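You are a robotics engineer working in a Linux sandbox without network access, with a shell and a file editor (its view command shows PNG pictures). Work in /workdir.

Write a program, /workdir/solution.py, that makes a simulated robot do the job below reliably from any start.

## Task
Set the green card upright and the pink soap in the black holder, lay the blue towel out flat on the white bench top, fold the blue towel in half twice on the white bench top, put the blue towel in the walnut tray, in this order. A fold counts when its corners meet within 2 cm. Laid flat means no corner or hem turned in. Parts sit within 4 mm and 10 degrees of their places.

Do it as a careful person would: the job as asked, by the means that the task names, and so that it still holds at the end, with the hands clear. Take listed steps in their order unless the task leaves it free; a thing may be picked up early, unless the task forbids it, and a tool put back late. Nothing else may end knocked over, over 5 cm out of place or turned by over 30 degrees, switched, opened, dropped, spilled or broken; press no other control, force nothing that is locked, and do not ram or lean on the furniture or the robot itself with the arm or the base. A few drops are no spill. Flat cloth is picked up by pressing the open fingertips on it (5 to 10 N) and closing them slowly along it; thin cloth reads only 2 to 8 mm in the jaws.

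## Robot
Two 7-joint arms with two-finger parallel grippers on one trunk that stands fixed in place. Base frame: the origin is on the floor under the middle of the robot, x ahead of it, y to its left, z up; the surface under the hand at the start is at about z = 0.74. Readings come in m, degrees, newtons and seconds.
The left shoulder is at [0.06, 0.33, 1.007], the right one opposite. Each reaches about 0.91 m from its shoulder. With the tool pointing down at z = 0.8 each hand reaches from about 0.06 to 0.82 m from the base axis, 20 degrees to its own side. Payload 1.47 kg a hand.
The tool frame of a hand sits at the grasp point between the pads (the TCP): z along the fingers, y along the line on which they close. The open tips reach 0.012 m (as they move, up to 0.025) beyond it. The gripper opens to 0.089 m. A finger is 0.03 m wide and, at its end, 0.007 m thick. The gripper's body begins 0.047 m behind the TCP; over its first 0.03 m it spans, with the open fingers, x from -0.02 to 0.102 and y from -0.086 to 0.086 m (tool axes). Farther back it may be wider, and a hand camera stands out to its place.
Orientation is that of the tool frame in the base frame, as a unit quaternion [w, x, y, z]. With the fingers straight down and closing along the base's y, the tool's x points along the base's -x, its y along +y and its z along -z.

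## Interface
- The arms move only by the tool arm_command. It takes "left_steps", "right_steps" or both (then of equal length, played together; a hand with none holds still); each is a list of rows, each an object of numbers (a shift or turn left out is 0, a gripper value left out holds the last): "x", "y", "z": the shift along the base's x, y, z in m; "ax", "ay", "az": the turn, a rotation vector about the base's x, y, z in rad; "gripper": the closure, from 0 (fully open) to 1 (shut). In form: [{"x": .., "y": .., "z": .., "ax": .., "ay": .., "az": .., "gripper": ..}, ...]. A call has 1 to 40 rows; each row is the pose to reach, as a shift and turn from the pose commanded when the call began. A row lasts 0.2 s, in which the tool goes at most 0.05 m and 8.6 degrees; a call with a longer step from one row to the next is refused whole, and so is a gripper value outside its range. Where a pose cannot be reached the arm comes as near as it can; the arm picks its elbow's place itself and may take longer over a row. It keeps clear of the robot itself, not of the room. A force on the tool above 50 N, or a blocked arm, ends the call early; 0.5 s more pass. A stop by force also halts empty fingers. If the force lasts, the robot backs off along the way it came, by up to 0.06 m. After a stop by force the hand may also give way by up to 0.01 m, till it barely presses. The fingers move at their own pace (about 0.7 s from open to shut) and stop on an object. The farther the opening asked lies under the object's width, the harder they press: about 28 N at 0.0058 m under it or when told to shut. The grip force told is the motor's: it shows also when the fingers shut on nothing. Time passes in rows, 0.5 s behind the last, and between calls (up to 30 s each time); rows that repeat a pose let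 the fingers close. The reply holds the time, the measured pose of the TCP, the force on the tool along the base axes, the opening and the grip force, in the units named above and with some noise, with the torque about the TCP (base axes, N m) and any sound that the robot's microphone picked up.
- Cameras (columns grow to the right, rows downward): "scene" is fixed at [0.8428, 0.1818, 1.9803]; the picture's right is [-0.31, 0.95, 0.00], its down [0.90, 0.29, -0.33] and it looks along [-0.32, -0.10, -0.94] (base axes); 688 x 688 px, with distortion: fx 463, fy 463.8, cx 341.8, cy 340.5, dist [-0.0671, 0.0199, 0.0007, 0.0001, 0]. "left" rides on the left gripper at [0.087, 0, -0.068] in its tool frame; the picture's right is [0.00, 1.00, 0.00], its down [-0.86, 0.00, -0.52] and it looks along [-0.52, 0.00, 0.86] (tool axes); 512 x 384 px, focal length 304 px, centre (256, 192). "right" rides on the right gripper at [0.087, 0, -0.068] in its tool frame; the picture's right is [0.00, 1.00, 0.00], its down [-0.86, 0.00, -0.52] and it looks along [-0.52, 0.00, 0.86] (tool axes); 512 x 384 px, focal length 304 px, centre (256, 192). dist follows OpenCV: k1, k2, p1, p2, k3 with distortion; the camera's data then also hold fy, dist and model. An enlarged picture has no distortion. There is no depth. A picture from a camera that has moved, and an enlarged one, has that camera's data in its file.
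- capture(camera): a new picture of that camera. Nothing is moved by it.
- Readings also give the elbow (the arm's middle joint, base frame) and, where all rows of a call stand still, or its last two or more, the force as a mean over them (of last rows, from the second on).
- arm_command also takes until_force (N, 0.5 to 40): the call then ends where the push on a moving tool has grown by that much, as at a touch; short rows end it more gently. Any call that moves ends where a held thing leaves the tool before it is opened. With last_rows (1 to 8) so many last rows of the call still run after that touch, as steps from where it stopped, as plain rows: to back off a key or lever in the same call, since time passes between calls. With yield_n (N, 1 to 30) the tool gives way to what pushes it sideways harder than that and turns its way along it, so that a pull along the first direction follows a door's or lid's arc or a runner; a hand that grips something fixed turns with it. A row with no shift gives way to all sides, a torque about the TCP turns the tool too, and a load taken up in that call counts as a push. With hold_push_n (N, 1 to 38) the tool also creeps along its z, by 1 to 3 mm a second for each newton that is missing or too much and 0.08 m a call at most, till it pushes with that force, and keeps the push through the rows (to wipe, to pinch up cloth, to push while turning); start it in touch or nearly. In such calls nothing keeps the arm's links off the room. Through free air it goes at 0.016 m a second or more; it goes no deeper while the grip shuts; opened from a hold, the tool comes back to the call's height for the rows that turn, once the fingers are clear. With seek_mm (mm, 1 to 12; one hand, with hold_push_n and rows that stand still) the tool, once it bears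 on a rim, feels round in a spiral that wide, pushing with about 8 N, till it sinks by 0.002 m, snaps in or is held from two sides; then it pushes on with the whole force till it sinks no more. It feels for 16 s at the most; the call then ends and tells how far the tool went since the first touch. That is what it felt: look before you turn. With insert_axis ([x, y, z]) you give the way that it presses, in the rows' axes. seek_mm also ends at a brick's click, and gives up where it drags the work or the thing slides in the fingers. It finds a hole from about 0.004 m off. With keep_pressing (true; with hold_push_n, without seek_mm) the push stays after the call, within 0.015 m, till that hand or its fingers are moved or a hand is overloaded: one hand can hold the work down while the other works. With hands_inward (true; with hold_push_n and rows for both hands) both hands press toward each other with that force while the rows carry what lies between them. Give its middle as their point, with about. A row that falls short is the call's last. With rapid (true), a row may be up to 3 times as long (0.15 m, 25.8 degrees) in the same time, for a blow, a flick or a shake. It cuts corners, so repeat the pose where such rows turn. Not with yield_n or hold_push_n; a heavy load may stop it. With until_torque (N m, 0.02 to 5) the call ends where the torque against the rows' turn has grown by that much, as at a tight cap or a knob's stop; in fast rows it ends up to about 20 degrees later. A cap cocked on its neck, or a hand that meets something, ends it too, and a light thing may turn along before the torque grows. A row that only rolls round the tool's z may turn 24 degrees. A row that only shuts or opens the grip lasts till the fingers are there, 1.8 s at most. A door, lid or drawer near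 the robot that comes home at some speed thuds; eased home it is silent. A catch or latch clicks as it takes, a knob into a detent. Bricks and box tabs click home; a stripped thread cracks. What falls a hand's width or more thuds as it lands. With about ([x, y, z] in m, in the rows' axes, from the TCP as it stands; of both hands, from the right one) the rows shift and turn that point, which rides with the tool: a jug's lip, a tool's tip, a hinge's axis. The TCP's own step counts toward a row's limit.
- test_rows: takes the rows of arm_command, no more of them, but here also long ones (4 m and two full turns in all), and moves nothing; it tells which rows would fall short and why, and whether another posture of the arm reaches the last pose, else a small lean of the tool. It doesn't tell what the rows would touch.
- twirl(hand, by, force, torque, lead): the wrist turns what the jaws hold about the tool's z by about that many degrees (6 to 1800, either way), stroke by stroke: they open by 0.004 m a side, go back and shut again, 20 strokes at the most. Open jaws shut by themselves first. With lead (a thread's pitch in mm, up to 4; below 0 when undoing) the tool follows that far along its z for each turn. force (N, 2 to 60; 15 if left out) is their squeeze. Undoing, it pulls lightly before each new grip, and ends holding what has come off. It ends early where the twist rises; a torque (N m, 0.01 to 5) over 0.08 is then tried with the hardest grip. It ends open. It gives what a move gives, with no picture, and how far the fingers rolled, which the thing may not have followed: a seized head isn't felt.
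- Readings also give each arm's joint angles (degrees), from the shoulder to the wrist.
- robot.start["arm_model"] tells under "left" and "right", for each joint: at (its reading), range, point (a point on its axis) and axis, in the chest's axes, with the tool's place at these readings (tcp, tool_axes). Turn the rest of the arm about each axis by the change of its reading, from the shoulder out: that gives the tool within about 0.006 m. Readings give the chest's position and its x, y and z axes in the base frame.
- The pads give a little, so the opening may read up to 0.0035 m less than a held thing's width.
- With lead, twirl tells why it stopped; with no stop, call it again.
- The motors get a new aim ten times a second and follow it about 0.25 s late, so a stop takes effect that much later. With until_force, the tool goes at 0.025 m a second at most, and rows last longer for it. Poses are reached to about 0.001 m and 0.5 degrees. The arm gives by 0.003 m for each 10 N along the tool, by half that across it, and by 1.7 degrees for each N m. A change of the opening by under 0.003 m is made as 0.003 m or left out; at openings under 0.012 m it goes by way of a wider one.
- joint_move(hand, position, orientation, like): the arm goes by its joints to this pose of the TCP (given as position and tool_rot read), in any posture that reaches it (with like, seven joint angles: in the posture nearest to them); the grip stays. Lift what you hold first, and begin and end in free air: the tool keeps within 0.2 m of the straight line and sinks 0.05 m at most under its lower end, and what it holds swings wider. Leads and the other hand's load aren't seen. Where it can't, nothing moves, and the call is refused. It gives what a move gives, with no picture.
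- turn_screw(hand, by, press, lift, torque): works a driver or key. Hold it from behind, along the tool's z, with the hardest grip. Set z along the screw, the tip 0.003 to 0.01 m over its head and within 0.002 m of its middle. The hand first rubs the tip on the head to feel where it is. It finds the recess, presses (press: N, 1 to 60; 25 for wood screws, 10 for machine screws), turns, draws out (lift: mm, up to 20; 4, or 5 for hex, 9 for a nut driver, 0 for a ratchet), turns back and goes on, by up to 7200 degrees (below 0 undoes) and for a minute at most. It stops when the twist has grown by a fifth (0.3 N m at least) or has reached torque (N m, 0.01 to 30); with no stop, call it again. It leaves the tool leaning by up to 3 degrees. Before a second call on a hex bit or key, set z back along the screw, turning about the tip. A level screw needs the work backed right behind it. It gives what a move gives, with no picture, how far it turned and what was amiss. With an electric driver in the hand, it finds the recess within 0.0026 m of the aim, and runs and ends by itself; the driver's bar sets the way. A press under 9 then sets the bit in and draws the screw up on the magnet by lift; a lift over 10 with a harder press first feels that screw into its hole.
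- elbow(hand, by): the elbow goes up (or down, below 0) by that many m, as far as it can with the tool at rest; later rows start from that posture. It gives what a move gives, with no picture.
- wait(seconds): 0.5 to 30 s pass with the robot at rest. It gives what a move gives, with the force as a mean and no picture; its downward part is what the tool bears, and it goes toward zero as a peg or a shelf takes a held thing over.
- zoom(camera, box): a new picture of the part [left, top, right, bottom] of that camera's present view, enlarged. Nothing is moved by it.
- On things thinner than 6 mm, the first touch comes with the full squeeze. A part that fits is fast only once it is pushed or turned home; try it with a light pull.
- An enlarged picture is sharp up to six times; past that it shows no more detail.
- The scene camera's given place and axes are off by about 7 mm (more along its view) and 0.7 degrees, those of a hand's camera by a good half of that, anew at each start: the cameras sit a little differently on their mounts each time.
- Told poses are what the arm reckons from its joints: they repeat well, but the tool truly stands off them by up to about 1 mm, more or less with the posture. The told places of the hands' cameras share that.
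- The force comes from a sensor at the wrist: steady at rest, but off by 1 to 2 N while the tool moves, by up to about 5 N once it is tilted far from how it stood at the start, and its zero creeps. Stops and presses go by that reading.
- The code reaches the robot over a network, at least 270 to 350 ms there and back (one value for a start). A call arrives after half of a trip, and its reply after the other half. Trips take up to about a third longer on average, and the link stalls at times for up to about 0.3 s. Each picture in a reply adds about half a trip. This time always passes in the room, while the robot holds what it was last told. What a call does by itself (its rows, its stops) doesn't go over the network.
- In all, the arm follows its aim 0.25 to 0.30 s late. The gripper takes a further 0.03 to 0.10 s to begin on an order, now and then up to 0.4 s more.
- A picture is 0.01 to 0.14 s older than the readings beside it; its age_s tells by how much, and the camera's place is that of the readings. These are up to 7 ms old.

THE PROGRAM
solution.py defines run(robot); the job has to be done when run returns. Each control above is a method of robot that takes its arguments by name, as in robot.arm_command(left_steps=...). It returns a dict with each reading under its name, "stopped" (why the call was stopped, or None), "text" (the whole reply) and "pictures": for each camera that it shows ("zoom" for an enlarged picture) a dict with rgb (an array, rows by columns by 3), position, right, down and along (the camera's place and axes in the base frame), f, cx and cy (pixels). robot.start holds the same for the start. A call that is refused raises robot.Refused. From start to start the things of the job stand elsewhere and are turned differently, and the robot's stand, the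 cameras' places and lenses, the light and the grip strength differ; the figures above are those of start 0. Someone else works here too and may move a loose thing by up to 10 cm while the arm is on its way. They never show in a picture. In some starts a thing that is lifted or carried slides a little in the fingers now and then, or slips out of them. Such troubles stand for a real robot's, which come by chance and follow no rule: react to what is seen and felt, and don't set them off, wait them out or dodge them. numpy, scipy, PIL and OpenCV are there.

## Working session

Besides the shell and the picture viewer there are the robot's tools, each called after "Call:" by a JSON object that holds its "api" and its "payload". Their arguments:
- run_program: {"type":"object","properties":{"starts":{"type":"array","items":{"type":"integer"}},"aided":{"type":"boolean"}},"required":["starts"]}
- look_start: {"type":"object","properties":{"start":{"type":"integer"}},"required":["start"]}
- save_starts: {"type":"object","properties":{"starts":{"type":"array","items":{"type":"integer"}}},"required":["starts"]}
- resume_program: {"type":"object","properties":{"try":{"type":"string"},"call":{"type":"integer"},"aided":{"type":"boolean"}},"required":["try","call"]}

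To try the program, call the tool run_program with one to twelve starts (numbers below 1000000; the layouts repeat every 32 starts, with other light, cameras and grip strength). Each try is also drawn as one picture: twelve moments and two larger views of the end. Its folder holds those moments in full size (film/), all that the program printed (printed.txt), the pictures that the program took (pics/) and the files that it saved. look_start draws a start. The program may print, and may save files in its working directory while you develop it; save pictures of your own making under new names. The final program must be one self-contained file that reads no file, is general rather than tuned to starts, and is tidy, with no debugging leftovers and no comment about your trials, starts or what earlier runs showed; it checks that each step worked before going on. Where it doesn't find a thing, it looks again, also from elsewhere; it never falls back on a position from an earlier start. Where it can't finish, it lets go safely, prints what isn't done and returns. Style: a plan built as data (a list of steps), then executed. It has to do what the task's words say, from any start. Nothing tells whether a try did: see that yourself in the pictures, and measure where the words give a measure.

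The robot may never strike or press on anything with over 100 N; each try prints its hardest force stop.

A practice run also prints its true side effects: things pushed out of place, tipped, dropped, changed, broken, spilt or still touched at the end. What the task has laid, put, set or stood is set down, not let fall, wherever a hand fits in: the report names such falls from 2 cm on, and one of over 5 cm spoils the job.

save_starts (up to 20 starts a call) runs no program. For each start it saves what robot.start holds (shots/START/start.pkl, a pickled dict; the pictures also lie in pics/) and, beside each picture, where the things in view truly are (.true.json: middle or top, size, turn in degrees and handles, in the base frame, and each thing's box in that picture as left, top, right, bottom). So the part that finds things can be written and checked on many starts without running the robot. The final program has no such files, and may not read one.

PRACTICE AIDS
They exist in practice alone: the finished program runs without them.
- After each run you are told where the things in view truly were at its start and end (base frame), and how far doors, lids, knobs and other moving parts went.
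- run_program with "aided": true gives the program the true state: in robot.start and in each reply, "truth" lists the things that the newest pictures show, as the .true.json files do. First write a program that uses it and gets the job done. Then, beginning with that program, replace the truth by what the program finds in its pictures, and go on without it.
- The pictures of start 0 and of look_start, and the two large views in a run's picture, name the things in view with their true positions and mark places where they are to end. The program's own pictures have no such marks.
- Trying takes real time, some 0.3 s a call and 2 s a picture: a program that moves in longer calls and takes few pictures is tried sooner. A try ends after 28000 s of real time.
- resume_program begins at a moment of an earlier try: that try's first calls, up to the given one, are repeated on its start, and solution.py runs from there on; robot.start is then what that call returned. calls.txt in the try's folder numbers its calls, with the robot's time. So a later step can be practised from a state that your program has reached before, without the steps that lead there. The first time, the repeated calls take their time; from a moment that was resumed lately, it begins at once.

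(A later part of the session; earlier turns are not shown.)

```bash
cd /workdir; cat src/a_base.py src/b_rig.py src/c_view.py
```

```text
import math
from copy import copy
from functools import cached_property, partial
from itertools import cycle, permutations, product, takewhile
from typing import Callable, NamedTuple

import cv2
import numpy as np
from scipy import ndimage
from scipy.spatial import KDTree, distance_matrix
from scipy.spatial.transform import Rotation

HANDS = ("left", "right")
UP = np.array([0.0, 0.0, 1.0])
MAX_OPENING = 0.089
TIPS = 0.025
TOP = 0.74


# ---------------------------------------------------------------- geometry

def other(hand):
    return HANDS[1 - HANDS.index(hand)]


def unit(v):
    v = np.asarray(v, float)
    return v / max(np.linalg.norm(v), 1e-12)


def wrap(angle, period=360.0):
    return (angle + period / 2) % period - period / 2


def direction(angle):
    return np.array([math.cos(math.radians(angle)), math.sin(math.radians(angle))])


def angle_of(v):
    return math.degrees(math.atan2(v[1], v[0]))


def across(v):
    return np.array([-v[1], v[0]])


def at_height(xy, z):
    return np.array([xy[0], xy[1], z], float)


def turn(vector):
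    return cv2.Rodrigues(np.asarray(vector, float))[0]


def turn_vector(matrix):
    return Rotation.from_matrix(matrix).as_rotvec()


def tool_axes(heading, lean=(0.0, 0.0)):
    """Fingers down with the camera side towards `heading`, then the tips swung along `lean` (degrees)."""
    x = at_height(direction(heading), 0.0)
    upright = np.column_stack([x, np.cross(-UP, x), -UP])
    return turn(np.radians([lean[1], -lean[0], 0.0])) @ upright


def tip_reach(opening):
    """How far the fingertips stand beyond the tool point."""
    return TIPS - 0.013 * (opening / MAX_OPENING) ** 2


def box_corners(box):
    return np.array(list(product(*np.transpose(box))))


class Frame:
    """A place with three axes."""

    def __init__(self, origin, axes):
        self.origin, self.axes = np.array(origin, float), np.array(axes, float)

    @classmethod
    def level(cls, origin, yaw):
        return cls(origin, turn(UP * math.radians(yaw)))

    @property
    def yaw(self):
        return angle_of(self.axes[:, 0])

    @property
    def tilt(self):
        return math.degrees(math.acos(min(1.0, abs(self.axes[2, 2]))))

    def outward(self, points):
        return np.asarray(points, float) @ self.axes.T + self.origin

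    def inward(self, points):
        return (np.asarray(points, float) - self.origin) @ self.axes

    def inverse(self):
        return Frame(self.inward(np.zeros(3)), self.axes.T)

    def __matmul__(self, other):
        return Frame(self.outward(other.origin), self.axes @ other.axes)


class Chain:
    """Kinematics of one arm."""

    def __init__(self, model, chest, chest_axes):
        frame = np.array(chest_axes, float).T
        self.zero = np.radians(model["at"])
        self.limits = np.radians(model["range"])
        self.points = np.array(model["point"]) @ frame.T + chest
        self.axes = np.array([unit(frame @ a) for a in model["axis"]])
        self.tcp = frame @ model["tcp"] + chest
        self.tool = Rotation.from_matrix(frame @ np.array(model["tool_axes"]).T).as_matrix()
        self.shoulder = self.points[0]
        self.spin = np.sign(self.axes[0][2])

    def forward(self, q):
        rot, shift = np.eye(3), np.zeros(3)
        points, axes = np.empty((7, 3)), np.empty((7, 3))
        for i in range(7):
            points[i], axes[i] = rot @ self.points[i] + shift, rot @ self.axes[i]
            step = turn(axes[i] * (q[i] - self.zero[i]))
            rot, shift = step @ rot, step @ (shift - points[i]) + points[i]
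        return rot @ self.tcp + shift, rot @ self.tool, points, axes

    def azimuth(self, position):
        return angle_of(np.asarray(position)[:2] - self.shoulder[:2])

    def overreach(self, tips, leans):
        """By how much fingertips at a place are too far for the arm, or too near, with each of these leans of the fingers."""
        leans = np.radians(leans)
        size = np.linalg.norm(leans, axis=-1, keepdims=True)
        offset = tips - self.shoulder
        along = np.concatenate([leans * np.sinc(size / np.pi), -np.cos(size)], -1) @ offset
        wrist = np.hypot(along - 0.272, np.sqrt(offset @ offset - along ** 2) - 0.076)
        return np.abs(wrist - np.clip(wrist, 0.165, 0.625))

    def solve(self, position, axes, seed=None):
        """Elbow-up joint angles for a pose, or None."""
        if seed is None:
            azimuth = self.azimuth(position)
            roll = self.spin * wrap(azimuth - angle_of(axes[:, 0]))
            seed = np.radians([self.spin * azimuth, 20.0, 0.0, 100.0, 0.0, 80.0, roll])
        q = np.array(seed, float)
        for _ in range(40):
            tcp, tool, points, joint_axes = self.forward(q)
            error = np.r_[position - tcp, 0.3 * cv2.Rodrigues(axes @ tool.T)[0].ravel(), -0.02 * q[2]]
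            if np.linalg.norm(error[:6]) < 3e-4 and abs(q[2]) < 0.02:
                return q
            jacobian = np.vstack([np.cross(joint_axes, tcp - points).T, 0.3 * joint_axes.T, 0.02 * np.eye(7)[2]])
            step = np.linalg.solve(jacobian.T @ jacobian + 1e-5 * np.eye(7), jacobian.T @ error)
            q = np.clip(q + step * min(1.0, 0.4 / np.abs(step).max()), self.limits[:, 0] + 0.05, self.limits[:, 1] - 0.05)
            q[3] = max(q[3], math.radians(32.0))
        return None


# ---------------------------------------------------------------- the robot

class Trouble(Exception):
    """A step did not go as planned."""


class Pose:
    """A hand's place: where its shut fingertips are, the heading of its camera side, the fingers' lean, the opening."""

    BALLS = np.array([(0.0, 0.0, 0.0, 0.03), (0.0, -0.03, -0.05, 0.03), (0.0, 0.03, -0.05, 0.03), (0.085, 0.0, -0.07, 0.03),
                      (0.0, 0.0, -0.1, 0.05), (0.0, 0.0, -0.17, 0.055), (0.0, 0.0, -0.24, 0.06)])

    def __init__(self, position, heading, lean=(0.0, 0.0), opening=None):
        self.position = np.array(position, float)
        self.heading = float(heading)
        self.lean = np.array(lean, float)
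        self.opening = opening

    @classmethod
    def of(cls, tool):
        fingers = tool.axes[:, 2]
        lean = unit(fingers[:2]) * math.degrees(math.atan2(np.linalg.norm(fingers[:2]), -fingers[2]))
        upright = turn(np.radians([-lean[1], lean[0], 0.0])) @ tool.axes
        return cls(tool.origin + TIPS * fingers, angle_of(upright[:, 0]), lean)

    @cached_property
    def axes(self):
        return tool_axes(self.heading, self.lean)

    @property
    def tcp(self):
        return self.position - TIPS * self.axes[:, 2]

    @property
    def tool(self):
        return Frame(self.tcp, self.axes)

    def but(self, shift=(0.0, 0.0, 0.0), z=None, **changes):
        fields = dict(position=self.position, heading=self.heading, lean=self.lean, opening=None)
        fields.update(changes)
        pose = Pose(**fields)
        pose.position += shift
        if z is not None:
            pose.position[2] = z
        return pose

    def clearance(self, points, opening):
        """The least distance from the hand, with its camera, to these points."""
        if not len(points):
            return 1.0
        local, half = self.tool.inward(points), opening / 2
        local[:, 1] = np.abs(local[:, 1])
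        parts = np.array([[(-0.016, 0.0, -0.03), (0.016, half + 0.012, tip_reach(opening))],
                          [(-0.02, 0.0, -0.2), (0.02, half + 0.042, -0.022)],
                          [(-0.04, 0.0, -0.2), (0.105, 0.045, -0.047)]])
        outside = np.maximum(parts[:, :1] - local, local - parts[:, 1:])
        return float((np.linalg.norm(np.maximum(outside, 0), axis=2) + np.minimum(outside.max(2), 0)).min())


class Rig:
    """The robot's calls, with its newest readings."""

    def __init__(self, robot):
        self.robot = robot
        self.state, self.loads = dict(robot.start), {}
        chest = np.array(self.state["chest position"], float)
        self.chain = {h: Chain(robot.start["arm_model"][h], chest, self.state["chest axes"]) for h in HANDS}

    def call(self, control, **arguments):
        reply = getattr(self.robot, control)(**arguments)
        self.state.update(reply)
        return reply

    def tool(self, hand):
        w, x, y, z = self.state[hand + "_tool_rot"]
        return Frame(self.state[hand + "_position"], Rotation.from_quat([x, y, z, w]).as_matrix())

    def pose(self, hand):
        return Pose.of(self.tool(hand))

    def position(self, hand):
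        return self.pose(hand).position

    def opening(self, hand):
        return self.state[hand + "_opening"]

    def force(self, hand):
        return np.array(self.state[hand + "_ft_force"], float)

    def joints(self, hand):
        return np.array(self.state[hand + "_joint angles"], float)

    def solids(self, hand):
        """Sets of points whose hulls hold the arm's links, the hand and its camera."""
        joints, tool = self.chain[hand].forward(np.radians(self.joints(hand)))[2], self.tool(hand)
        ball = 0.068 * np.array([unit(way) for way in product((-1, 0, 1), repeat=3)])
        line = [joints[0], joints[3], joints[4], joints[5], joints[6], tool.outward(UP * -0.14)]
        links = [np.vstack([a + ball, b + ball]) for a, b in zip(line, line[1:])]
        parts = [[(-0.02, -0.03, -0.05), (0.02, 0.03, TIPS)], [(-0.04, -0.065, -0.14), (0.04, 0.065, -0.03)],
                 [(0.0, -0.025, -0.1), (0.115, 0.025, -0.045)]]
        return links + [tool.outward(box_corners(part)) for part in parts]

    def roll(self, hand, pose):
        """The wrist's turn away from its middle."""
        return wrap(pose.heading - self.chain[hand].azimuth(pose.position))

    def leaning(self, hand, pose, line=None):
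        """The pose with the fingers swung out or in, along `line` if given, as far as the arm needs to reach it."""
        outward = unit((pose.position - self.chain[hand].shoulder)[:2])
        way = outward if line is None else line * np.copysign(1.0, line @ outward)
        leans = pose.lean + np.outer(sorted(range(55, -26, -1), key=abs), way)
        return pose.but(lean=leans[np.argmin(self.chain[hand].overreach(pose.position, leans))], opening=pose.opening)

    def gap(self, poses, forearms=True):
        """The room between the arms, with these hands at these poses and any other where it is."""
        balls = []
        for hand, chain in self.chain.items():
            pose = poses.get(hand) or self.pose(hand)
            balls.append(np.column_stack([pose.tool.outward(Pose.BALLS[:, :3]), Pose.BALLS[:, 3]]))
            joints = chain.solve(pose.tcp, pose.axes) if forearms else None
            if joints is not None:
                elbow, wrist = chain.forward(joints)[2][[3, 5]]
                balls[-1] = np.vstack([balls[-1], np.insert(np.linspace(elbow, wrist, 8), 3, 0.06, axis=1)])
        return (distance_matrix(balls[0][:, :3], balls[1][:, :3]) - balls[0][:, 3:] - balls[1][:, 3]).min()

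    def between(self, hand, a, b, share):
        """The pose part way from a to b, with the wrist turning the way that its range allows."""
        chain = self.chain[hand]
        sweep = wrap(chain.azimuth(b.position) - chain.azimuth(a.position)) + self.roll(hand, b) - self.roll(hand, a)
        return Pose(a.position + share * (b.position - a.position), a.heading + share * sweep,
                    a.lean + share * (b.lean - a.lean), b.opening)

    def sample(self, paths, speed):
        """Poses one row apart along the hands' paths."""
        last = {h: self.pose(h) for h in paths}
        rows = {h: [] for h in paths}
        for leg in range(max(len(p) for p in paths.values())):
            goals = {h: p[min(leg, len(p) - 1)] for h, p in paths.items()}
            count = 1
            for h, goal in goals.items():
                half = self.between(h, last[h], goal, 0.5)
                spin = 2 * math.hypot(half.heading - last[h].heading, np.linalg.norm(half.lean - last[h].lean))
                shift = np.linalg.norm(goal.position - last[h].position) + TIPS * math.radians(spin) * 0.5
                count = max(count, math.ceil(shift / min(0.2 * speed, 0.045)), math.ceil(spin / 7.5))
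            for h, goal in goals.items():
                rows[h] += [self.between(h, last[h], goal, (i + 1) / count) for i in range(count)]
            last = goals
        return rows

    @staticmethod
    def row(pose, tool):
        values = np.r_[pose.tcp - tool.origin, turn_vector(pose.axes @ tool.axes.T)]
        row = dict(zip(("x", "y", "z", "ax", "ay", "az"), values.tolist()))
        if pose.opening is not None:
            row["gripper"] = float(np.clip(1.0 - pose.opening / MAX_OPENING, 0.0, 1.0))
        return row

    def miss(self, hand, pose):
        """How far the hand is from a pose, in rows."""
        tool = self.tool(hand)
        spin = np.degrees(np.linalg.norm(turn_vector(pose.axes @ tool.axes.T)))
        return max(np.linalg.norm(pose.tcp - tool.origin) / 0.05, spin / 8.6)

    def play(self, rows, **options):
        """Sends poses as rows, in as few calls as may be. Returns why the arms stopped, or None."""
        rows = {h: list(poses) for h, poses in rows.items()}
        while all(rows.values()):
            gap = max(self.miss(h, poses[0]) for h, poses in rows.items())
            if gap > 1.8:
                return "an arm fell short"
            steps = {}
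            for h, poses in rows.items():
                if gap > 0.98:
                    poses.insert(0, self.between(h, self.pose(h), poses[0], 0.5))
                tool = self.tool(h)
                near = takewhile(lambda p: np.linalg.norm(turn_vector(p.axes @ tool.axes.T)) < 2.8, poses[:40])
                steps[h] = [self.row(pose, tool) for pose in near]
            count = min(len(s) for s in steps.values())
            reply = self.call("arm_command", **{h + "_steps": s[:count] for h, s in steps.items()}, **options)
            if reply["stopped"]:
                for hand in rows:
                    if f"({hand} hand): the held thing left" in reply["stopped"]:
                        self.loads.pop(hand, None)
                return reply["stopped"]
            rows = {h: poses[count:] for h, poses in rows.items()}
        return None

    def move(self, paths, speed=0.235, **options):
        rows = self.sample(paths, speed)
        room = min(self.gap(dict(zip(rows, poses)), False) for poses in zip(*rows.values()))
        if room < min(0.005, self.gap({}, False) - 0.002):
            return "the hands would meet"
        return self.play(rows, **options)

    def go(self, paths, speed=0.235):
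        """A move that has to arrive."""
        stopped = self.move(paths, speed)
        if stopped or any(self.miss(h, path[-1]) > 0.4 for h, path in paths.items()):
            raise Trouble(stopped or "an arm fell short")

    def route(self, hand, goal, height):
        """Up to a safe height, over, and down to the goal."""
        start, goal = self.pose(hand), self.leaning(hand, goal)
        if np.linalg.norm((goal.position - start.position)[:2]) < 0.012 and abs(wrap(goal.heading - start.heading)) < 6:
            return [goal] * 3
        return [self.leaning(hand, start.but(z=max(height, start.position[2]))),
                self.leaning(hand, goal.but(z=max(height, goal.position[2]), opening=goal.opening)), goal]

    def travel(self, goals, height=TOP + 0.13):
        self.go({h: self.route(h, goal, height) for h, goal in goals.items()})

    def grip(self, openings):
        self.play({h: [self.pose(h).but(opening=opening)] for h, opening in openings.items()})

    def rise(self, hands, z, speed=0.18):
        low = [h for h in hands if self.position(h)[2] < z - 0.005]
        if low:
            self.play(self.sample({h: [self.leaning(h, self.pose(h).but(z=z))] for h in low}, speed))

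    def raise_elbows(self, hands):
        for hand in hands:
            if abs(np.sin(np.radians(self.joints(hand)[1:3])).prod()) > 0.22:
                self.call("elbow", hand=hand, by=0.3)

    def unwind(self, hand, pose):
        """Goes to a pose by the joints, ending with the elbow up."""
        self.rise([hand], TOP + 0.18)
        if self.position(hand)[2] < TOP + 0.14:
            raise Trouble(f"the {hand} hand cannot rise")
        joints = self.chain[hand].solve(pose.tcp, pose.axes)
        x, y, z, w = Rotation.from_matrix(pose.axes).as_quat().tolist()
        try:
            self.call("joint_move", hand=hand, position=pose.tcp.tolist(), orientation=[w, x, y, z],
                      like=np.degrees(joints).tolist())
        except self.robot.Refused:
            self.move({hand: [pose]})


# ---------------------------------------------------------------- pictures

class View:
    """A picture with its camera."""

    def __init__(self, picture):
        self.rgb = np.ascontiguousarray(picture["rgb"])
        self.position = np.array(picture["position"], float)
        told = np.column_stack([picture["right"], picture["down"], picture["along"]])
        self.axes = Rotation.from_matrix(told).as_matrix()
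        self.focal = np.array([picture["f"], picture.get("fy", picture["f"])], float)
        self.centre = np.array([picture["cx"], picture["cy"]], float) - 0.5
        self.dist = np.array(picture["dist"], float) if "dist" in picture else None
        self.size = np.array(self.rgb.shape[1::-1])
        self.clear = np.ones(self.rgb.shape[:2], np.uint8)
        self.cast = np.ones(3)

    def hide(self, points):
        """Marks the part of the picture that a convex solid covers."""
        hull = cv2.convexHull(np.round(np.clip(self.project(points), -1e4, 1e4)).astype(np.int32))
        cv2.fillConvexPoly(self.clear, hull, 0)

    @cached_property
    def colour(self):
        """The picture smoothed and freed of its colour cast."""
        return (cv2.GaussianBlur(self.rgb.astype(np.float32), (0, 0), 0.8) + 4.0) / self.cast.astype(np.float32)

    @cached_property
    def red(self):
        return np.log(self.colour[..., 0] / self.colour[..., 1])

    @cached_property
    def blue(self):
        return np.log(self.colour[..., 2] / self.colour[..., 1])

    @cached_property
    def shade(self):
        """Brightness as a share of the brightness round about."""
        bright = self.colour.max(-1)
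        step = max(1, round(0.006 * self.focal[0] * abs(self.axes[2, 2]) / (self.position[2] - TOP)))
        coarse = cv2.resize(bright, tuple((self.size // step).tolist()), interpolation=cv2.INTER_AREA)
        around = ndimage.gaussian_filter(ndimage.grey_closing(coarse, 25, mode="nearest"), 3, mode="nearest")
        return bright / cv2.resize(around, tuple(self.size.tolist()))

    def read(self, image, points):
        pixels = self.project(points)
        return ndimage.map_coordinates(image, [pixels[..., 1], pixels[..., 0]], output=np.float32, order=1)

    def project(self, points):
        local = (np.asarray(points, float) - self.position) @ self.axes
        flat = local[..., :2] / np.maximum(local[..., 2:], 1e-4)
        if self.dist is not None:
            k1, k2, p1, p2, k3 = self.dist
            x, y = flat[..., 0], flat[..., 1]
            r2 = np.minimum(x * x + y * y, 1.5)
            radial = 1 + r2 * (k1 + r2 * (k2 + r2 * k3))
            flat = np.stack([x * radial + 2 * p1 * x * y + p2 * (r2 + 2 * x * x),
                             y * radial + p1 * (r2 + 2 * y * y) + 2 * p2 * x * y], -1)
        return flat * self.focal + self.centre

    def rays(self, pixels):
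        flat = (np.asarray(pixels, float) - self.centre) / self.focal
        if self.dist is not None:
            flat = cv2.undistortPoints(flat.reshape(-1, 1, 2), np.eye(3), self.dist).reshape(flat.shape)
        return np.concatenate([flat, np.ones_like(flat[..., :1])], -1) @ self.axes.T

    def onto(self, pixels, z):
        """Where the rays of these pixels meet the level z."""
        rays = self.rays(pixels)
        return self.position + rays * ((z - self.position[2]) / rays[..., 2:])

    def inside(self, pixels, margin=0):
        return np.all((pixels >= margin) & (pixels <= self.size - 1 - margin), -1)


class Grid:
    """A level raster: columns run along x and rows along y."""

    def __init__(self, low, high, cell):
        self.low, self.cell = np.array(low, float), cell
        self.shape = tuple(np.ceil((np.array(high) - self.low) / cell).astype(int)[::-1])

    def place(self, cells):
        return self.low + np.asarray(cells, float) * self.cell

    def index(self, xy):
        return (np.asarray(xy, float)[..., :2] - self.low) / self.cell

    def places(self, mask):
        return self.place(np.argwhere(mask)[:, ::-1])

    def read(self, image, xy, order=1, outside=0.0):
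        cells = self.index(xy)
        return ndimage.map_coordinates(image, [np.atleast_1d(cells[..., 1]), np.atleast_1d(cells[..., 0])],
                                       output=np.float32, order=order, cval=outside)

    def from_above(self, view, z, image=None):
        """The picture laid onto the level z, and where it has pixels."""
        rows, columns = np.mgrid[:self.shape[0], :self.shape[1]]
        points = np.dstack([self.place(np.dstack([columns, rows])), np.full(self.shape, z)])
        pixels = view.project(points).astype(np.float32)
        laid = cv2.remap(view.rgb if image is None else image, pixels[..., 0], pixels[..., 1], cv2.INTER_LINEAR)
        return laid, view.inside(pixels)


class Bench:
    """The bench top's rectangle."""

    SIZE = np.array([0.69, 1.39])

    def __init__(self, view):
        grid = Grid((-0.1, -1.5), (1.4, 1.5), 0.005)
        laid, seen = grid.from_above(view, TOP)
        light = laid.mean(-1) / np.percentile(laid[seen], 85)
        seen = ndimage.binary_erosion(seen, iterations=5)
        depth, length = np.round(self.SIZE / grid.cell).astype(int)
        rises = [np.clip(4 * ndimage.gaussian_filter(light, 1.6, order=order), -0.2, 0.2) * seen
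                 for order in ((0, 1), (1, 0))]
        sides, ends = np.cumsum(rises[0], 0), np.cumsum(rises[1], 1)
        sides, ends = sides[length:] - sides[:-length], ends[:, depth:] - ends[:, :-depth]
        score = sides[:, :-depth] - 0.3 * sides[:, depth:] + ends[:-length] - ends[length:]
        self.low = grid.place(np.unravel_index(np.argmax(score), score.shape)[::-1])

    @property
    def high(self):
        return self.low + self.SIZE

    def margin(self, points):
        """How far inside the edge these points lie."""
        xy = np.asarray(points)[..., :2]
        return np.minimum(xy - self.low, self.high - xy).min(-1)


class Eyes:
    """The three cameras, with what has been learnt of their colour casts and mounts."""

    FINGERTIPS = np.array([[0.0124, -0.0506, 0.012], [0.0124, 0.0506, 0.012]])

    def __init__(self, rig, pictures):
        self.rig = rig
        self.whole = {camera: View(picture) for camera, picture in pictures.items()}
        self.mount = {h: rig.tool(h).inverse() @ Frame(self.whole[h].position, self.whole[h].axes) for h in HANDS}
        self.cast = {camera: np.ones(3) for camera in pictures}
        self.offset = {camera: np.zeros(3) for camera in pictures}

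    def correct(self, camera, view):
        view.cast = self.cast[camera]
        if camera == "scene":
            view.position = view.position + self.offset[camera]
            for solid in self.rig.solids("left") + self.rig.solids("right"):
                view.hide(solid)
            return view
        tool, opening = self.rig.tool(camera), self.rig.opening(camera)
        view.position = view.position + tool.axes @ self.offset[camera]
        for side in (-1, 1):
            inner, tip = side * (opening / 2 - 0.001), tip_reach(opening) + 0.001
            end = box_corners([(-0.017, inner, -0.035), (0.017, inner + side * 0.011, tip)])
            knuckle = box_corners([(-0.02, inner, -0.045), (0.02, inner + side * 0.035, -0.028)])
            view.hide(tool.outward(np.vstack([end, knuckle])))
        return view

    def look(self, camera, points=None):
        """A new picture, enlarged to the part that holds these points."""
        if points is None:
            return self.correct(camera, View(self.rig.call("capture", camera=camera)["pictures"][camera]))
        whole = copy(self.whole[camera])
        if camera in HANDS:
            frame = self.rig.tool(camera) @ self.mount[camera]
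            whole.position, whole.axes = frame.origin, frame.axes
        pixels = np.clip(whole.project(points), 0, whole.size)
        size = whole.size * np.clip(np.max(np.ptp(pixels, axis=0) / whole.size), 1 / 6, 1.0)
        low = np.clip((pixels.min(0) + pixels.max(0) - size) / 2, 0, whole.size - size)
        reply = self.rig.call("zoom", camera=camera, box=np.round(np.r_[low, low + size]).astype(int).tolist())
        return self.correct(camera, View(reply["pictures"]["zoom"]))

    def balance(self, camera, view, points):
        """Takes the colour seen at these points for white."""
        pixels = np.round(view.project(points)).astype(int)
        columns, rows = pixels[view.inside(pixels)].T
        white = np.median(view.rgb[rows, columns], axis=0) + 4.0
        self.cast[camera] = white / white[1]

    def gauge(self, hand, view):
        """Finds the camera's true place on the hand from the open fingertips, seen against the bare bench."""
        tool, rays = self.rig.tool(hand), []
        for tip in self.FINGERTIPS:
            low = np.round(view.project(tool.outward(tip))).astype(int) - [45, 35]
            part = view.rgb[low[1]:low[1] + 70, low[0]:low[0] + 90].max(-1).astype(np.float32)
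            part = cv2.resize(part, None, fx=4, fy=4, interpolation=cv2.INTER_LINEAR)
            labels = ndimage.label(part < (np.percentile(part, 2) + np.median(part)) / 2)[0]
            dark = labels == np.argmax(np.bincount(labels[-1, 60:-60], minlength=2)[1:]) + 1
            top = np.argmax(dark.sum(1) > 24)
            if not 8 < top < 260 or not 40 < dark[top + 7].sum() < 120:
                return False
            pixel = np.array([np.argwhere(dark[top + 2:top + 8])[:, 1].mean() + 0.5, top]) / 4 - 0.5 + low
            rays.append(unit(view.rays(pixel) @ tool.axes))
        normals = np.array([np.eye(3) - np.outer(ray, ray) for ray in rays])
        gaps = np.einsum("nij,nj->ni", normals, self.FINGERTIPS - tool.inward(view.position))
        offset = np.linalg.solve(normals.sum(0), gaps.sum(0))
        if np.linalg.norm(offset) > 0.025 or np.abs(normals @ offset - gaps).max() > 0.0015:
            return False
        self.offset[hand] = self.offset[hand] + offset
        return True
```

```bash
cd /workdir; cat src/d_shape.py src/e_outline.py src/f_station.py
```

```text
# ---------------------------------------------------------------- rigid things

def pinkness(view):
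    hue = np.clip(np.minimum(view.red / 0.3, (view.blue + 0.07) / 0.12), 0.0, 1.0) * (view.red < 0.7)
    return hue * np.clip(view.shade / 0.45, 0.0, 1.0) ** 2


def greenness(view):
    return np.clip(np.minimum(0.05 - view.red, -view.blue) / 0.28, 0.0, 1.0)


def blueness(view):
    return np.clip(np.minimum((view.blue - view.red) / 0.66, view.blue / 0.25), 0.0, 1.0)


def darkness(view):
    return np.clip(1.3 * (1.0 - view.shade), 0.0, None)


def brownness(view):
    return np.clip((view.red - view.blue) / 0.28, 0.0, 1.0)


def ray_hits(eye, points, box):
    spans = (box[:, None] - eye) / (points - eye + 1e-12)
    return spans.min(0).max(1) < spans.max(0).min(1)


class Shape:
    """A rigid thing as a set of boxes, with the colour that sets it off."""

    LEVEL = (0.05, 0.05, 1e-5, 1e-5, 1e-5, 1.0)
    REACHES = (0.016, 0.012, 0.008, 0.004, 0.003, 0.002, 0.002)

    def __init__(self, name, boxes, colour, rounding=0.0, period=180, enough=0.5):
        self.name, self.colour = name, colour
        self.rounding, self.period, self.enough = rounding, period, enough
        self.boxes = np.array(boxes, float)
        self.bounds = np.array([self.boxes[:, 0].min(0), self.boxes[:, 1].max(0)])
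        self.size = self.bounds[1] - self.bounds[0]
        self.edges = [self.box_edges(box + [[rounding], [-rounding]]) for box in self.boxes]

    def corners(self, frame, margin=0.0):
        return frame.outward(box_corners(self.bounds + [[-margin, -margin, 0.0], [margin, margin, 0.0]]))

    def points(self, frame):
        return frame.outward(np.vstack([edges[0] for edges in self.edges]))

    def box_edges(self, box):
        """Points along a box's edges, each with the normals of the two faces that meet there."""
        rows = []
        for axis, i, j in product(range(3), (0, 1), (0, 1)):
            first, second = (axis + 1) % 3, (axis + 2) % 3
            count = max(3, int(40 * (box[1, axis] - box[0, axis]) / self.size.max()))
            for along in np.linspace(box[0, axis], box[1, axis], count + 2)[1:-1]:
                row = np.zeros((3, 3))
                row[0, [axis, first, second]] = along, box[i, first], box[j, second]
                row[1, first], row[2, second] = 2 * i - 1, 2 * j - 1
                rows.append(row)
        return np.array(rows).transpose(1, 0, 2)

    def outline(self, view, frame):
        """Points of the outline as the camera sees it, and their outward normals, in the thing's own axes."""
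        eye = frame.inward(view.position)
        found = []
        for index, (points, first, second) in enumerate(self.edges):
            a, b = np.sum((points - eye) * first, 1), np.sum((points - eye) * second, 1)
            normals = first * np.abs(b)[:, None] + second * np.abs(a)[:, None]
            normals /= np.linalg.norm(normals, axis=1, keepdims=True) + 1e-12
            points = points + self.rounding * normals
            keep = a * b < 0
            for other in np.delete(self.boxes, index, 0):
                keep &= ~ray_hits(eye, points + 0.0005 * normals, other)
            found.append(np.hstack([points, normals])[keep])
        return np.hsplit(np.vstack(found), 2)

    def fit(self, view, frame, image, freedom=LEVEL):
        """Draws the outline onto the picture's edges. Returns the frame and the share of the outline that lies on them."""
        pixel = np.linalg.norm(frame.origin - view.position) / view.focal[0]
        moved, share = np.zeros(6), 0.0
        for reach in self.REACHES:
            points, normals = self.outline(view, frame)
            count = max(4, int(2 * reach / pixel))
            offsets = np.arange(-count - 2, count + 3) * pixel / 2
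            lines = frame.outward(points[:, None] + offsets[:, None] * normals[:, None])
            profile, seen = view.read(image, lines), view.read(view.clear, lines) > 0.99
            fall = (profile[:, :-4] - profile[:, 4:]) * (seen[:, :-4] & seen[:, 4:])
            offsets, rows = offsets[2:-2], np.arange(len(points))
            best = offsets[np.argmax(fall * (1 - 0.4 * np.abs(offsets) / offsets[-1]), 1)]
            peak = np.maximum(fall, 0) ** 2 * (np.abs(offsets - best[:, None]) < 1.6 * pixel) + 1e-12
            gaps = peak @ offsets / peak.sum(1)
            strength = np.clip((fall[rows, np.searchsorted(offsets, best)] - 0.06) / 0.12, 0.0, 1.0)
            if strength.sum() < 8:
                return frame, 0.0
            slopes = np.hstack([normals, np.cross(points, normals)])
            step, stiffness = np.zeros(6), (0.001 / np.array(freedom)) ** 2
            for scale in (reach, reach / 3, max(reach / 6, pixel)):
                weights = strength / (1 + ((gaps - slopes @ step) / scale) ** 2)
                step = np.linalg.solve(slopes.T * weights @ slopes + np.diag(stiffness),
                                       slopes.T @ (weights * gaps) - stiffness * moved)
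            frame, moved = frame @ Frame(step[:3], turn(step[3:])), moved + step
            on_edge = strength * (np.abs(gaps - slopes @ step) < max(0.001, 1.2 * pixel))
            share = on_edge.sum() / max(seen[:, count + 2].sum(), 0.35 * len(points))
        return frame, share

    def likeness(self, view, frame, colour):
        """How well the picture's colours suit the thing in that place, up to 1."""
        points = frame.outward(np.random.default_rng(0).uniform(*self.bounds, (200, 3)))
        seen = view.read(view.clear, points) > 0.99
        return min(1.0, view.read(colour, points)[seen].sum() / max(seen.sum(), 60) / 0.4)

    def guesses(self, view, colour, z, bench):
        """Frames on the picture's patches that have about this thing's colour and size."""
        labels = cv2.connectedComponents(cv2.dilate(((colour > 0.5) * view.clear).astype(np.uint8), None))[1]
        for label, part in enumerate(ndimage.find_objects(labels), 1):
            pixels = np.argwhere(labels[part] == label)[:, ::-1] + [part[1].start, part[0].start]
            if len(pixels) < 30:
                continue
            places = view.onto(pixels, z + self.bounds[:, 2].mean())[:, :2]
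            places = places[(bench.margin(places) > 0.008) & (view.rays(pixels)[:, 2] < 0)]
            if len(places) < 30:
                continue
            middle, sides, angle = cv2.minAreaRect(places.astype(np.float32))
            if 0.5 < max(sides) / self.size.max() < 1.9:
                yield from (Frame.level(at_height(middle, z), angle + yaw) for yaw in (0, 90))

    def find(self, view, z, bench, last=None):
        """The thing's frame where it shows in the picture, standing on the level z, or None."""
        colour = self.colour(view)
        guesses = [Frame.level(at_height(last.origin, z), last.yaw)] if last else []
        best, best_share = None, self.enough
        for guess in guesses + list(self.guesses(view, colour, z, bench)):
            frame, share = self.fit(view, guess, colour)
            share *= self.likeness(view, frame, colour)
            if share > best_share and bench.margin(frame.origin) > 0.02:
                best, best_share = frame, share
        return best


class Hollow(Shape):
    """The floor of a hollow, as far as its rim lets it show."""

    REACHES = (0.009, 0.006, 0.003, 0.002)

    def outline(self, view, frame):
        eye, found = frame.inward(view.position), []
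        for axis, side in product((0, 1), (0, 1)):
            normal = (2 * side - 1) * np.eye(3)[axis]
            line = np.linspace(*self.bounds, 24)[3:-3]
            line[:, axis] = self.bounds[side, axis]
            line[:, 2] = self.bounds[int((eye - line[0]) @ normal > 0), 2]
            found += [np.r_[point, normal] for point in line]
        return np.hsplit(np.array(found), 2)


class Holder(Shape):
    """A dark plate with a slot between two bars, and a pale recess with a rim."""

    SLOT = np.array([0.0, 0.0322, 0.016])
    RECESS = np.array([0.0, -0.018, 0.016])
    FLOOR = Hollow("recess", [RECESS + [(-0.0286, -0.0186, 0.0), (0.0286, 0.0186, 0.006)]], None)
    REACHES = (0.008, 0.006, 0.004, 0.003, 0.002, 0.002)

    def fit(self, view, frame, image, freedom=Shape.LEVEL):
        frame, share = super().fit(view, frame, image, freedom)
        if share < self.enough or view.read(pinkness(view), frame.outward([self.RECESS]))[0] > 0.3:
            return frame, share
        closer, sharp = self.FLOOR.fit(view, frame, view.shade, freedom[:5] + (0.01,))
        return closer if sharp > np.clip(share, 0.45, 0.7) - 0.05 else frame, share

    def in_recess(self, points):
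        return np.all(np.abs(points[..., :2] - self.RECESS[:2]) < [0.028, 0.018], -1)

    def pattern(self, xy):
        """1 where the holder is dark from above, 0 in the recess and around it."""
        return (np.all(np.abs(xy) < self.size[:2] / 2, -1) & ~self.in_recess(xy)).astype(np.float32)

    def likeness(self, view, frame, colour):
        points = np.array(list(product(np.arange(-0.068, 0.07, 0.004), np.arange(-0.062, 0.064, 0.004), [self.RECESS[2]])))
        points, eye = points[view.read(view.clear, frame.outward(points)) > 0.99], frame.inward(view.position)
        if len(points) < 330:
            return 0.0
        pale = self.in_recess(points) & self.in_recess(points + (eye - points) * 0.006 / (eye[2] - self.RECESS[2]))
        dark = np.any([ray_hits(eye, points, box) for box in self.boxes], 0) & ~pale
        return min(1.0, np.corrcoef(dark, view.read(colour, frame.outward(points)))[0, 1] / 0.78) ** 3

    def guesses(self, view, colour, z, bench):
        grid = Grid(bench.low - 0.05, bench.high + 0.05, 0.003)
        laid, seen = grid.from_above(view, z + 0.018, np.where(view.clear, colour, np.float32(0.5)))
        laid = np.where(seen & (bench.margin(grid.places(seen | True)) > 0).reshape(grid.shape), laid, 0.2)
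        square = np.dstack(np.meshgrid(*[np.arange(-23, 24) * grid.cell] * 2))
        peaks = []
        for yaw in range(0, 360, 10):
            template = self.pattern(square @ turn(UP * math.radians(yaw))[:2, :2])
            match = cv2.matchTemplate(laid.astype(np.float32), template, cv2.TM_CCOEFF)
            match *= np.maximum(cv2.matchTemplate(laid.astype(np.float32), template, cv2.TM_CCOEFF_NORMED), 0)
            _, score, _, cell = cv2.minMaxLoc(match)
            peaks.append((score, yaw, cell))
        return [Frame.level(at_height(grid.place(np.add(cell, 23)), z), yaw) for _, yaw, cell in sorted(peaks)[-4:]]


HOLDER = Holder("black holder", [[(-0.052, -0.046, 0.0), (0.052, 0.046, 0.016)],
                                 [(-0.052, 0.0184, 0.0), (0.052, 0.046, 0.03)],
                                 [(-0.033, -0.041, 0.016), (0.033, 0.005, 0.022)]], darkness, period=360, enough=0.3)
CARD = Shape("green card", [[(-0.045, -0.001, 0.0), (0.045, 0.001, 0.07)]], greenness)
SLOTTED_CARD = Shape("green card", [[(-0.045, -0.001, 0.014), (0.045, 0.001, 0.07)]], greenness)
SUNK_SOAP = Shape("pink soap", [[(-0.0275, -0.0175, 0.002), (0.0275, 0.0175, 0.019)]], pinkness, rounding=0.003)
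SOAP = Shape("pink soap", [[(-0.0275, -0.0175, 0.0), (0.0275, 0.0175, 0.019)]], pinkness, rounding=0.003)
TRAY = Shape("walnut tray", [[(-0.155, -0.1125, 0.0), (0.155, 0.1125, 0.024)]], brownness, enough=0.3)


# ---------------------------------------------------------------- the towel's silhouette

LENGTH, WIDTH = 0.44, 0.295


class Corner:
    """A corner of a silhouette, with the straight edges that leave it."""

    def __init__(self, tip, edges, lengths=(0.1, 0.1), blunt=0.0):
        self.tip, self.edges = np.array(tip, float), np.array(edges, float)
        self.lengths, self.blunt, self.covered = np.array(lengths), blunt, 0.0
        self.inward = unit(self.edges.sum(0))
        self.angle = math.degrees(math.acos(np.clip(self.edges[0] @ self.edges[1], -1.0, 1.0)))

    def moved(self, shift):
        return Corner(self.tip + shift, self.edges)

    @property
    def doubt(self):
        """Near 0 for a free corner of the cloth itself; above 2 for what is more likely made by a fold."""
        return (((self.angle - 90) / 11) ** 2 + (max(self.blunt - 0.002, 0) / 0.002) ** 2
                + np.sum(np.maximum(0.045 - self.lengths, 0) / 0.012) + self.covered)


class Outline:
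    """The silhouette of the blue cloth, seen from above."""

    STEP = 0.002

    def __init__(self, view, centre, half, z=TOP + 0.005):
        self.grid = grid = Grid(np.asarray(centre)[:2] - half, np.asarray(centre)[:2] + half, max(0.001, half / 280))
        blue, seen = grid.from_above(view, z, blueness(view))
        self.seen = seen & (grid.from_above(view, z, view.clear)[0] > 0)
        self.light = np.log(grid.from_above(view, z, view.colour[..., 2])[0] + 1.0)
        labels, count = ndimage.label(ndimage.binary_opening((cv2.GaussianBlur(blue, (0, 0), 0.7) > 0.5) & seen))
        sizes = np.bincount(labels.ravel(), minlength=2)[1:]
        self.mask = ndimage.binary_fill_holes(labels == np.argmax(sizes) + 1)
        self.area = self.mask.sum() * grid.cell ** 2
        self.points = grid.places(self.mask)[::7]
        self.border = self.trace() if self.area > 4e-4 else np.zeros((0, 2))

    def trace(self):
        contour = max(cv2.findContours(self.mask.astype(np.uint8), cv2.RETR_EXTERNAL, cv2.CHAIN_APPROX_NONE)[0], key=len)
        line = self.grid.place(contour[::1 if cv2.contourArea(contour, True) > 0 else -1, 0])
        line = ndimage.gaussian_filter1d(line, 1.0, axis=0, mode="wrap")
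        run = np.r_[0.0, np.cumsum(np.linalg.norm(np.diff(line, axis=0), axis=1))]
        return np.column_stack([np.interp(np.arange(0.0, run[-1], self.STEP), run, part) for part in line.T])

    @cached_property
    def known(self):
        """Which points of the border are the cloth's edge, and not that of something in front."""
        clear = ndimage.binary_erosion(self.seen, iterations=4).astype(np.float32)
        return self.grid.read(clear, self.border, order=0) > 0.5

    def edge(self, index, sense):
        """The straight stretch of border that leaves a point: a point on it, its direction and its length."""
        order = (index + sense * np.arange(2, min(250, len(self.border) // 2))) % len(self.border)
        points, count = self.border[order], 5
        while count < len(points) and self.known[order[count]]:
            chord = points[count] - points[0]
            if np.abs((points[:count] - points[0]) @ across(unit(chord))).max() > 0.0008 + 0.03 * np.linalg.norm(chord):
                break
            count += 1
        near = points[:min(max(count - 2, 4), 22)]
        way = np.linalg.svd(near - near.mean(0))[2][0]
        return near.mean(0), way * np.sign(way @ (near[-1] - near[0])), (count + 1) * self.STEP

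    def sheet(self, yaw):
        """The silhouette's four extreme corners, near left, near right, far right and far left as seen along `yaw`."""
        way = direction(yaw + wrap(cv2.minAreaRect(self.border.astype(np.float32))[2] - yaw, 90))
        tips = [self.border[np.argmax(self.border @ (x * way + y * across(way)))] for x, y in ((-1, 1), (-1, -1), (1, -1), (1, 1))]
        return [Corner(tip, (unit(tips[i - 3] - tip), unit(tips[i - 1] - tip))) for i, tip in enumerate(tips)]

    def steepness(self, blur):
        """By what share the brightness changes in a millimetre; it is high where one layer ends on another."""
        return ndimage.gaussian_gradient_magnitude(self.light, blur / self.grid.cell) * 0.001 / self.grid.cell

    @property
    def plain(self):
        """Whether no edge of a turned corner or a pleat runs across the top."""
        inner = ndimage.distance_transform_edt(self.mask) * self.grid.cell > 0.036
        return inner.any() and np.percentile(self.steepness(0.0012)[inner & self.seen], 99.5) < 0.03

    def layers(self, inward):
        """At the open corner of a pile: the tip of the top layer, and the tips that stand out furthest."""
        reach = round(0.055 / self.grid.cell)
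        cells = np.dstack(np.mgrid[-reach:reach + 1, -reach:reach + 1][::-1])
        depth = np.linalg.norm(cells, axis=2)
        wedge = ((cells @ inward >= 0.8 * depth) & (depth <= reach)).astype(np.float32)
        steep = self.steepness(0.0008)
        labels = ndimage.label(~self.mask | (steep > max(0.035, 4 * np.median(steep[self.mask]))), np.ones((3, 3)))[0]
        rough = ((labels > 0) & (np.bincount(labels.ravel())[labels] > 12)).astype(np.float32)
        smooth = self.grid.places(self.mask & (cv2.filter2D(rough, -1, wedge, borderType=cv2.BORDER_CONSTANT) < 3.5))
        if not len(smooth):
            raise Trouble("the top layer of the towel is not smooth")
        outer = [self.border[np.argmin(self.border @ direction(angle_of(inward) + swing))] for swing in (-25, 0, 25)]
        return smooth[np.argmin(smooth @ inward)], np.array(outer)

    @cached_property
    def corners(self):
        """The outward corners, the likeliest to be the cloth's own first."""
        if len(self.border) < 40:
            return []
        before, after = self.border - np.roll(self.border, 5, 0), np.roll(self.border, -5, 0) - self.border
        bend = np.degrees(np.arctan2(before[:, 0] * after[:, 1] - before[:, 1] * after[:, 0], np.sum(before * after, 1)))
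        inner = ndimage.binary_erosion(self.mask, iterations=round(0.006 / self.grid.cell))
        places, steep = self.grid.places(inner), self.steepness(0.0015)[inner]
        found = []
        for index in np.flatnonzero((bend > 40) & (bend == ndimage.maximum_filter1d(bend, 11, mode="wrap"))):
            if not self.known[(index + np.arange(-5, 6)) % len(bend)].all():
                continue
            (a, first, reach), (b, second, other_reach) = self.edge(index, 1), self.edge(index, -1)
            if abs(first @ second) > 0.87:
                continue
            tip = a + first * np.linalg.solve(np.column_stack([first, -second]), b - a)[0]
            corner = Corner(tip, (first, second), (reach, other_reach), np.linalg.norm(self.border - tip, axis=1).min())
            near = np.linalg.norm(places - tip, axis=1) < 0.048
            corner.covered = min(3.0, 30 * np.mean(steep[near] > 0.03)) if near.any() else 3.0
            found.append(corner)
        return sorted(found, key=lambda corner: corner.doubt)


# ---------------------------------------------------------------- the workplace

class Station:
    """The robot at the bench, with what it knows of the things there."""

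    LEVELS = {HOLDER: TOP, CARD: TOP + 0.008, SOAP: TOP, TRAY: TOP}

    def __init__(self, robot):
        self.rig = Rig(robot)
        self.eyes = Eyes(self.rig, robot.start["pictures"])
        self.bench = Bench(self.eyes.whole["scene"])
        self.things, self.held, self.pinching, self.gauged = {}, self.rig.loads, {}, set()
        self.last_view = self.sighted = None
        self.clutter = self.heap = np.zeros((0, 2))

    def rest(self, hand, back=0.0):
        """A pose that leaves the view free and keeps off the walls."""
        side = 1 if hand == "left" else -1
        y = float(np.clip(0.52 * side, self.bench.low[1] - 0.1, self.bench.high[1] - 0.02))
        position = np.array([0.30 - back if abs(y) > 0.48 else 0.34 - back / 2, y, 1.0 + back])
        busy = hand in self.held or hand in self.pinching
        return Pose(position, self.rig.chain[hand].azimuth(position), opening=None if busy else 0.04)

    def park(self, hands=HANDS, back=0.0):
        goals = {h: self.rest(h, back) for h in hands if self.rig.miss(h, self.rest(h, back)) > 0.4}
        if goals:
            self.rig.move({h: self.rig.route(h, goal, TOP + 0.14)[::2] for h, goal in goals.items()})
        for hand, goal in goals.items():
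            if self.rig.miss(hand, goal) > 0.4 or abs(self.rig.joints(hand)[2]) > 25 and goal.opening:
                self.rig.unwind(hand, goal)

    def prepare(self):
        """Parks the arms, looks the bench over and gauges the hand cameras."""
        for hand in HANDS:
            self.rig.unwind(hand, self.rest(hand))
        view = self.eyes.look("scene")
        self.bench = Bench(view)
        self.eyes.balance("scene", view, self.level_points(self.bench.low, self.bench.high))
        self.survey()
        for hand in sorted(set(HANDS) - self.gauged):
            self.gauge(hand)

    def ready(self):
        return len(self.gauged) == len(HANDS)

    @staticmethod
    def level_points(low, high, count=30):
        return np.array([(x, y, TOP) for x, y in product(*np.linspace(low, high, count).T)])

    def survey(self):
        """Finds the things, the towel and whatever else stands on the bench, with the scene camera."""
        self.park()
        found, clutter, heap = {}, [], []
        for start in (0.0, 0.58):
            low = self.bench.low + [0.0, start]
            view = self.eyes.look("scene", self.level_points(low, low + [0.62, 0.81], 2))
            for shape in set(self.LEVELS) - {load for load, _ in self.held.values()}:
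                frame = shape.find(view, self.level(shape), self.bench)
                if frame and (shape not in found or view.inside(view.project(shape.corners(frame))).all()):
                    found[shape] = frame
            grid = Grid(low, low + [0.69, 0.81], 0.006)
            cloth = grid.from_above(view, TOP + 0.01, blueness(view))[0] > 0.5
            cloth = ndimage.binary_opening(cloth, iterations=3)
            odd = np.maximum(darkness(view), np.hypot(view.red, view.blue) / 0.3).astype(np.float32)
            odd = (grid.from_above(view, TOP + 0.02, odd)[0] > 0.5) & ~ndimage.binary_dilation(cloth, iterations=3)
            clutter.append(grid.places(ndimage.binary_opening(ndimage.binary_closing(odd))))
            heap.append(grid.places(cloth))
        log('  survey', {s.name[-4:]: (f.origin[:2] * 1000).round().astype(int).tolist() for s, f in found.items()})  # DEV
        self.things.update(found)
        self.clutter, self.heap = np.vstack(clutter), np.vstack(heap)
        if self.sighted and HOLDER in found:
            self.align(found[HOLDER], self.sighted)
        self.sighted = None
        self.clutter = self.clutter[self.bench.margin(self.clutter) > 0.03]
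        for shape in set(self.things) - {CARD}:
            local = self.things[shape].inward(np.insert(self.clutter, 2, TOP, axis=1))[:, :2]
            self.clutter = self.clutter[np.any(np.abs(local) > shape.size[:2] / 2 + 0.022, axis=1)]

    def align(self, seen, measured):
        """Shifts the scene camera, and all that it told, so that it agrees with a hand camera."""
        shift = at_height(measured.origin - seen.origin, 0.0)
        if np.linalg.norm(self.eyes.offset["scene"] + shift) < 0.05:
            self.eyes.offset["scene"] = self.eyes.offset["scene"] + shift
            self.things = {shape: Frame(frame.origin + shift, frame.axes) for shape, frame in self.things.items()}
            self.bench.low, self.clutter, self.heap = (xy + shift[:2] for xy in (self.bench.low, self.clutter, self.heap))

    def obstacles(self, but=()):
        """Points on everything hard that stands on the bench."""
        points = [shape.points(frame) for shape, frame in self.things.items() if shape not in but]
        return np.vstack(points + [np.insert(self.clutter, 2, TOP + z, axis=1) for z in (0.02, 0.07)])

    def free_spots(self, hand, room, but=()):
        """Places in easy reach with that much bare bench around them, the nearest to the hand first."""
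        spots = self.level_points(self.bench.low, self.bench.high, 60)[:, :2]
        taken = np.vstack([self.obstacles(but)[:, :2], self.heap])
        space = np.minimum(KDTree(taken).query(spots)[0], self.bench.margin(spots))
        if TRAY in self.things:
            space[np.linalg.norm(spots - self.things[TRAY].origin[:2], axis=1) < 0.15] = 0.0
        reach = np.linalg.norm(spots - self.rig.chain[hand].shoulder[:2], axis=1)
        cost = 20 * np.maximum(room - space, 0) + 20 * np.maximum(np.abs(reach - 0.48) - 0.21, 0)
        return spots[np.argsort(cost + np.linalg.norm(spots - self.rig.position(hand)[:2], axis=1))]

    def gauge(self, hand):
        for attempt, spot in enumerate(self.free_spots(hand, 0.11)[:120:30]):
            heading = self.rig.chain[hand].azimuth(spot) + 40 * attempt
            pose = Pose(at_height(spot + 0.02 * direction(heading), TOP + 0.035), heading, opening=MAX_OPENING)
            self.rig.travel({hand: self.rig.leaning(hand, pose)})
            view = self.eyes.look(hand)
            if self.eyes.gauge(hand, view):
                self.eyes.balance(hand, view, self.level_points(spot - 0.05, spot + 0.05))
                self.gauged.add(hand)
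                return self.park([hand])
        raise Trouble(f"the {hand} camera does not see its fingertips")

    def level(self, shape):
        """The height on which a thing stands."""
        seats = {CARD: Holder.SLOT, SOAP: Holder.RECESS}
        if shape in seats and shape in self.things and HOLDER in self.things:
            if np.all(np.abs(self.things[HOLDER].inward(self.things[shape].origin)[:2]) < HOLDER.size[:2] / 2):
                return TOP + seats[shape][2]
        return self.LEVELS[shape]

    def sight(self, hand, shape):
        """Looks for a thing with a hand's camera, first closely and then widely."""
        last = self.things.get(shape)
        for part in [shape.corners(last, 0.03), None] if last else [None]:
            view = self.last_view = self.eyes.look(hand, part)
            if hand in self.held:
                load, grip = self.held[hand]
                view.hide(load.corners(self.rig.tool(hand) @ grip, 0.002))
            frame = shape.find(view, self.level(shape), self.bench, last)
            if frame:
                return frame
        return None

    def search(self, shape):
        """Looks for a thing again: with the arms further back, then from above with each hand."""
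        others = dict(self.things)
        others.pop(shape, None)
        for back in (0.0, 0.1):
            self.park(back=back)
            for low in self.level_points(self.bench.low, self.bench.low + [0.2, 0.9], 2)[:, :2].tolist() + [None]:
                part = None if low is None else self.level_points(low, np.add(low, 0.5), 2)
                frame = shape.find(self.eyes.look("scene", part), self.LEVELS[shape], self.bench)
                if frame:
                    self.things = {**others, shape: frame}
                    return
        self.things = others
        for y in np.linspace(self.bench.high[1] - 0.25, self.bench.low[1] + 0.25, 5):
            hand = "left" if y > 0 else "right"
            self.park([other(hand)])
            pose = Pose((self.bench.low[0] + 0.1, y, 1.05), 180.0 if y > 0 else -180.0)
            pose = pose.but(heading=self.rig.chain[hand].azimuth(pose.position) + 160 * np.sign(y))
            self.rig.move({hand: self.rig.route(hand, self.rig.leaning(hand, pose), 1.0)})
            frame = self.sight(hand, shape)
            if frame:
                self.things[shape] = frame
                return
        raise Trouble(f"the {shape.name} is not to be seen")

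    def look_again(self, shape):
        """Follows a thing that may have been moved."""
        last = self.where(shape)
        view = self.eyes.look("scene", shape.corners(last, 0.11))
        self.things[shape] = shape.find(view, self.level(shape), self.bench, last) or last
        log('  again', shape.name, ((self.things[shape].origin - last.origin) * 1000).round(), self.things[shape] is last)  # DEV

    def where(self, shape):
        if shape not in self.things:
            self.search(shape)
        return self.things[shape]

    def home_in(self, hand, shape, hover):
        """Hovers over a thing till the hand's camera finds it where it was expected."""
        for _ in range(6):
            expected = self.where(shape)
            self.park([other(hand)])
            self.rig.travel({hand: hover(expected)}, TOP + 0.15)
            frame = self.sight(hand, shape)
            if not frame:
                del self.things[shape]
                continue
            if not self.eyes.offset["scene"].any():
                self.align(expected, frame)
            self.things[shape] = frame
            self.sighted = frame if shape is HOLDER else None
            swing = abs(wrap(frame.yaw - expected.yaw, shape.period))
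            if np.linalg.norm(frame.origin - expected.origin) < 0.008 and swing < 4:
                return frame
        raise Trouble(f"the {shape.name} does not stay in view")
```

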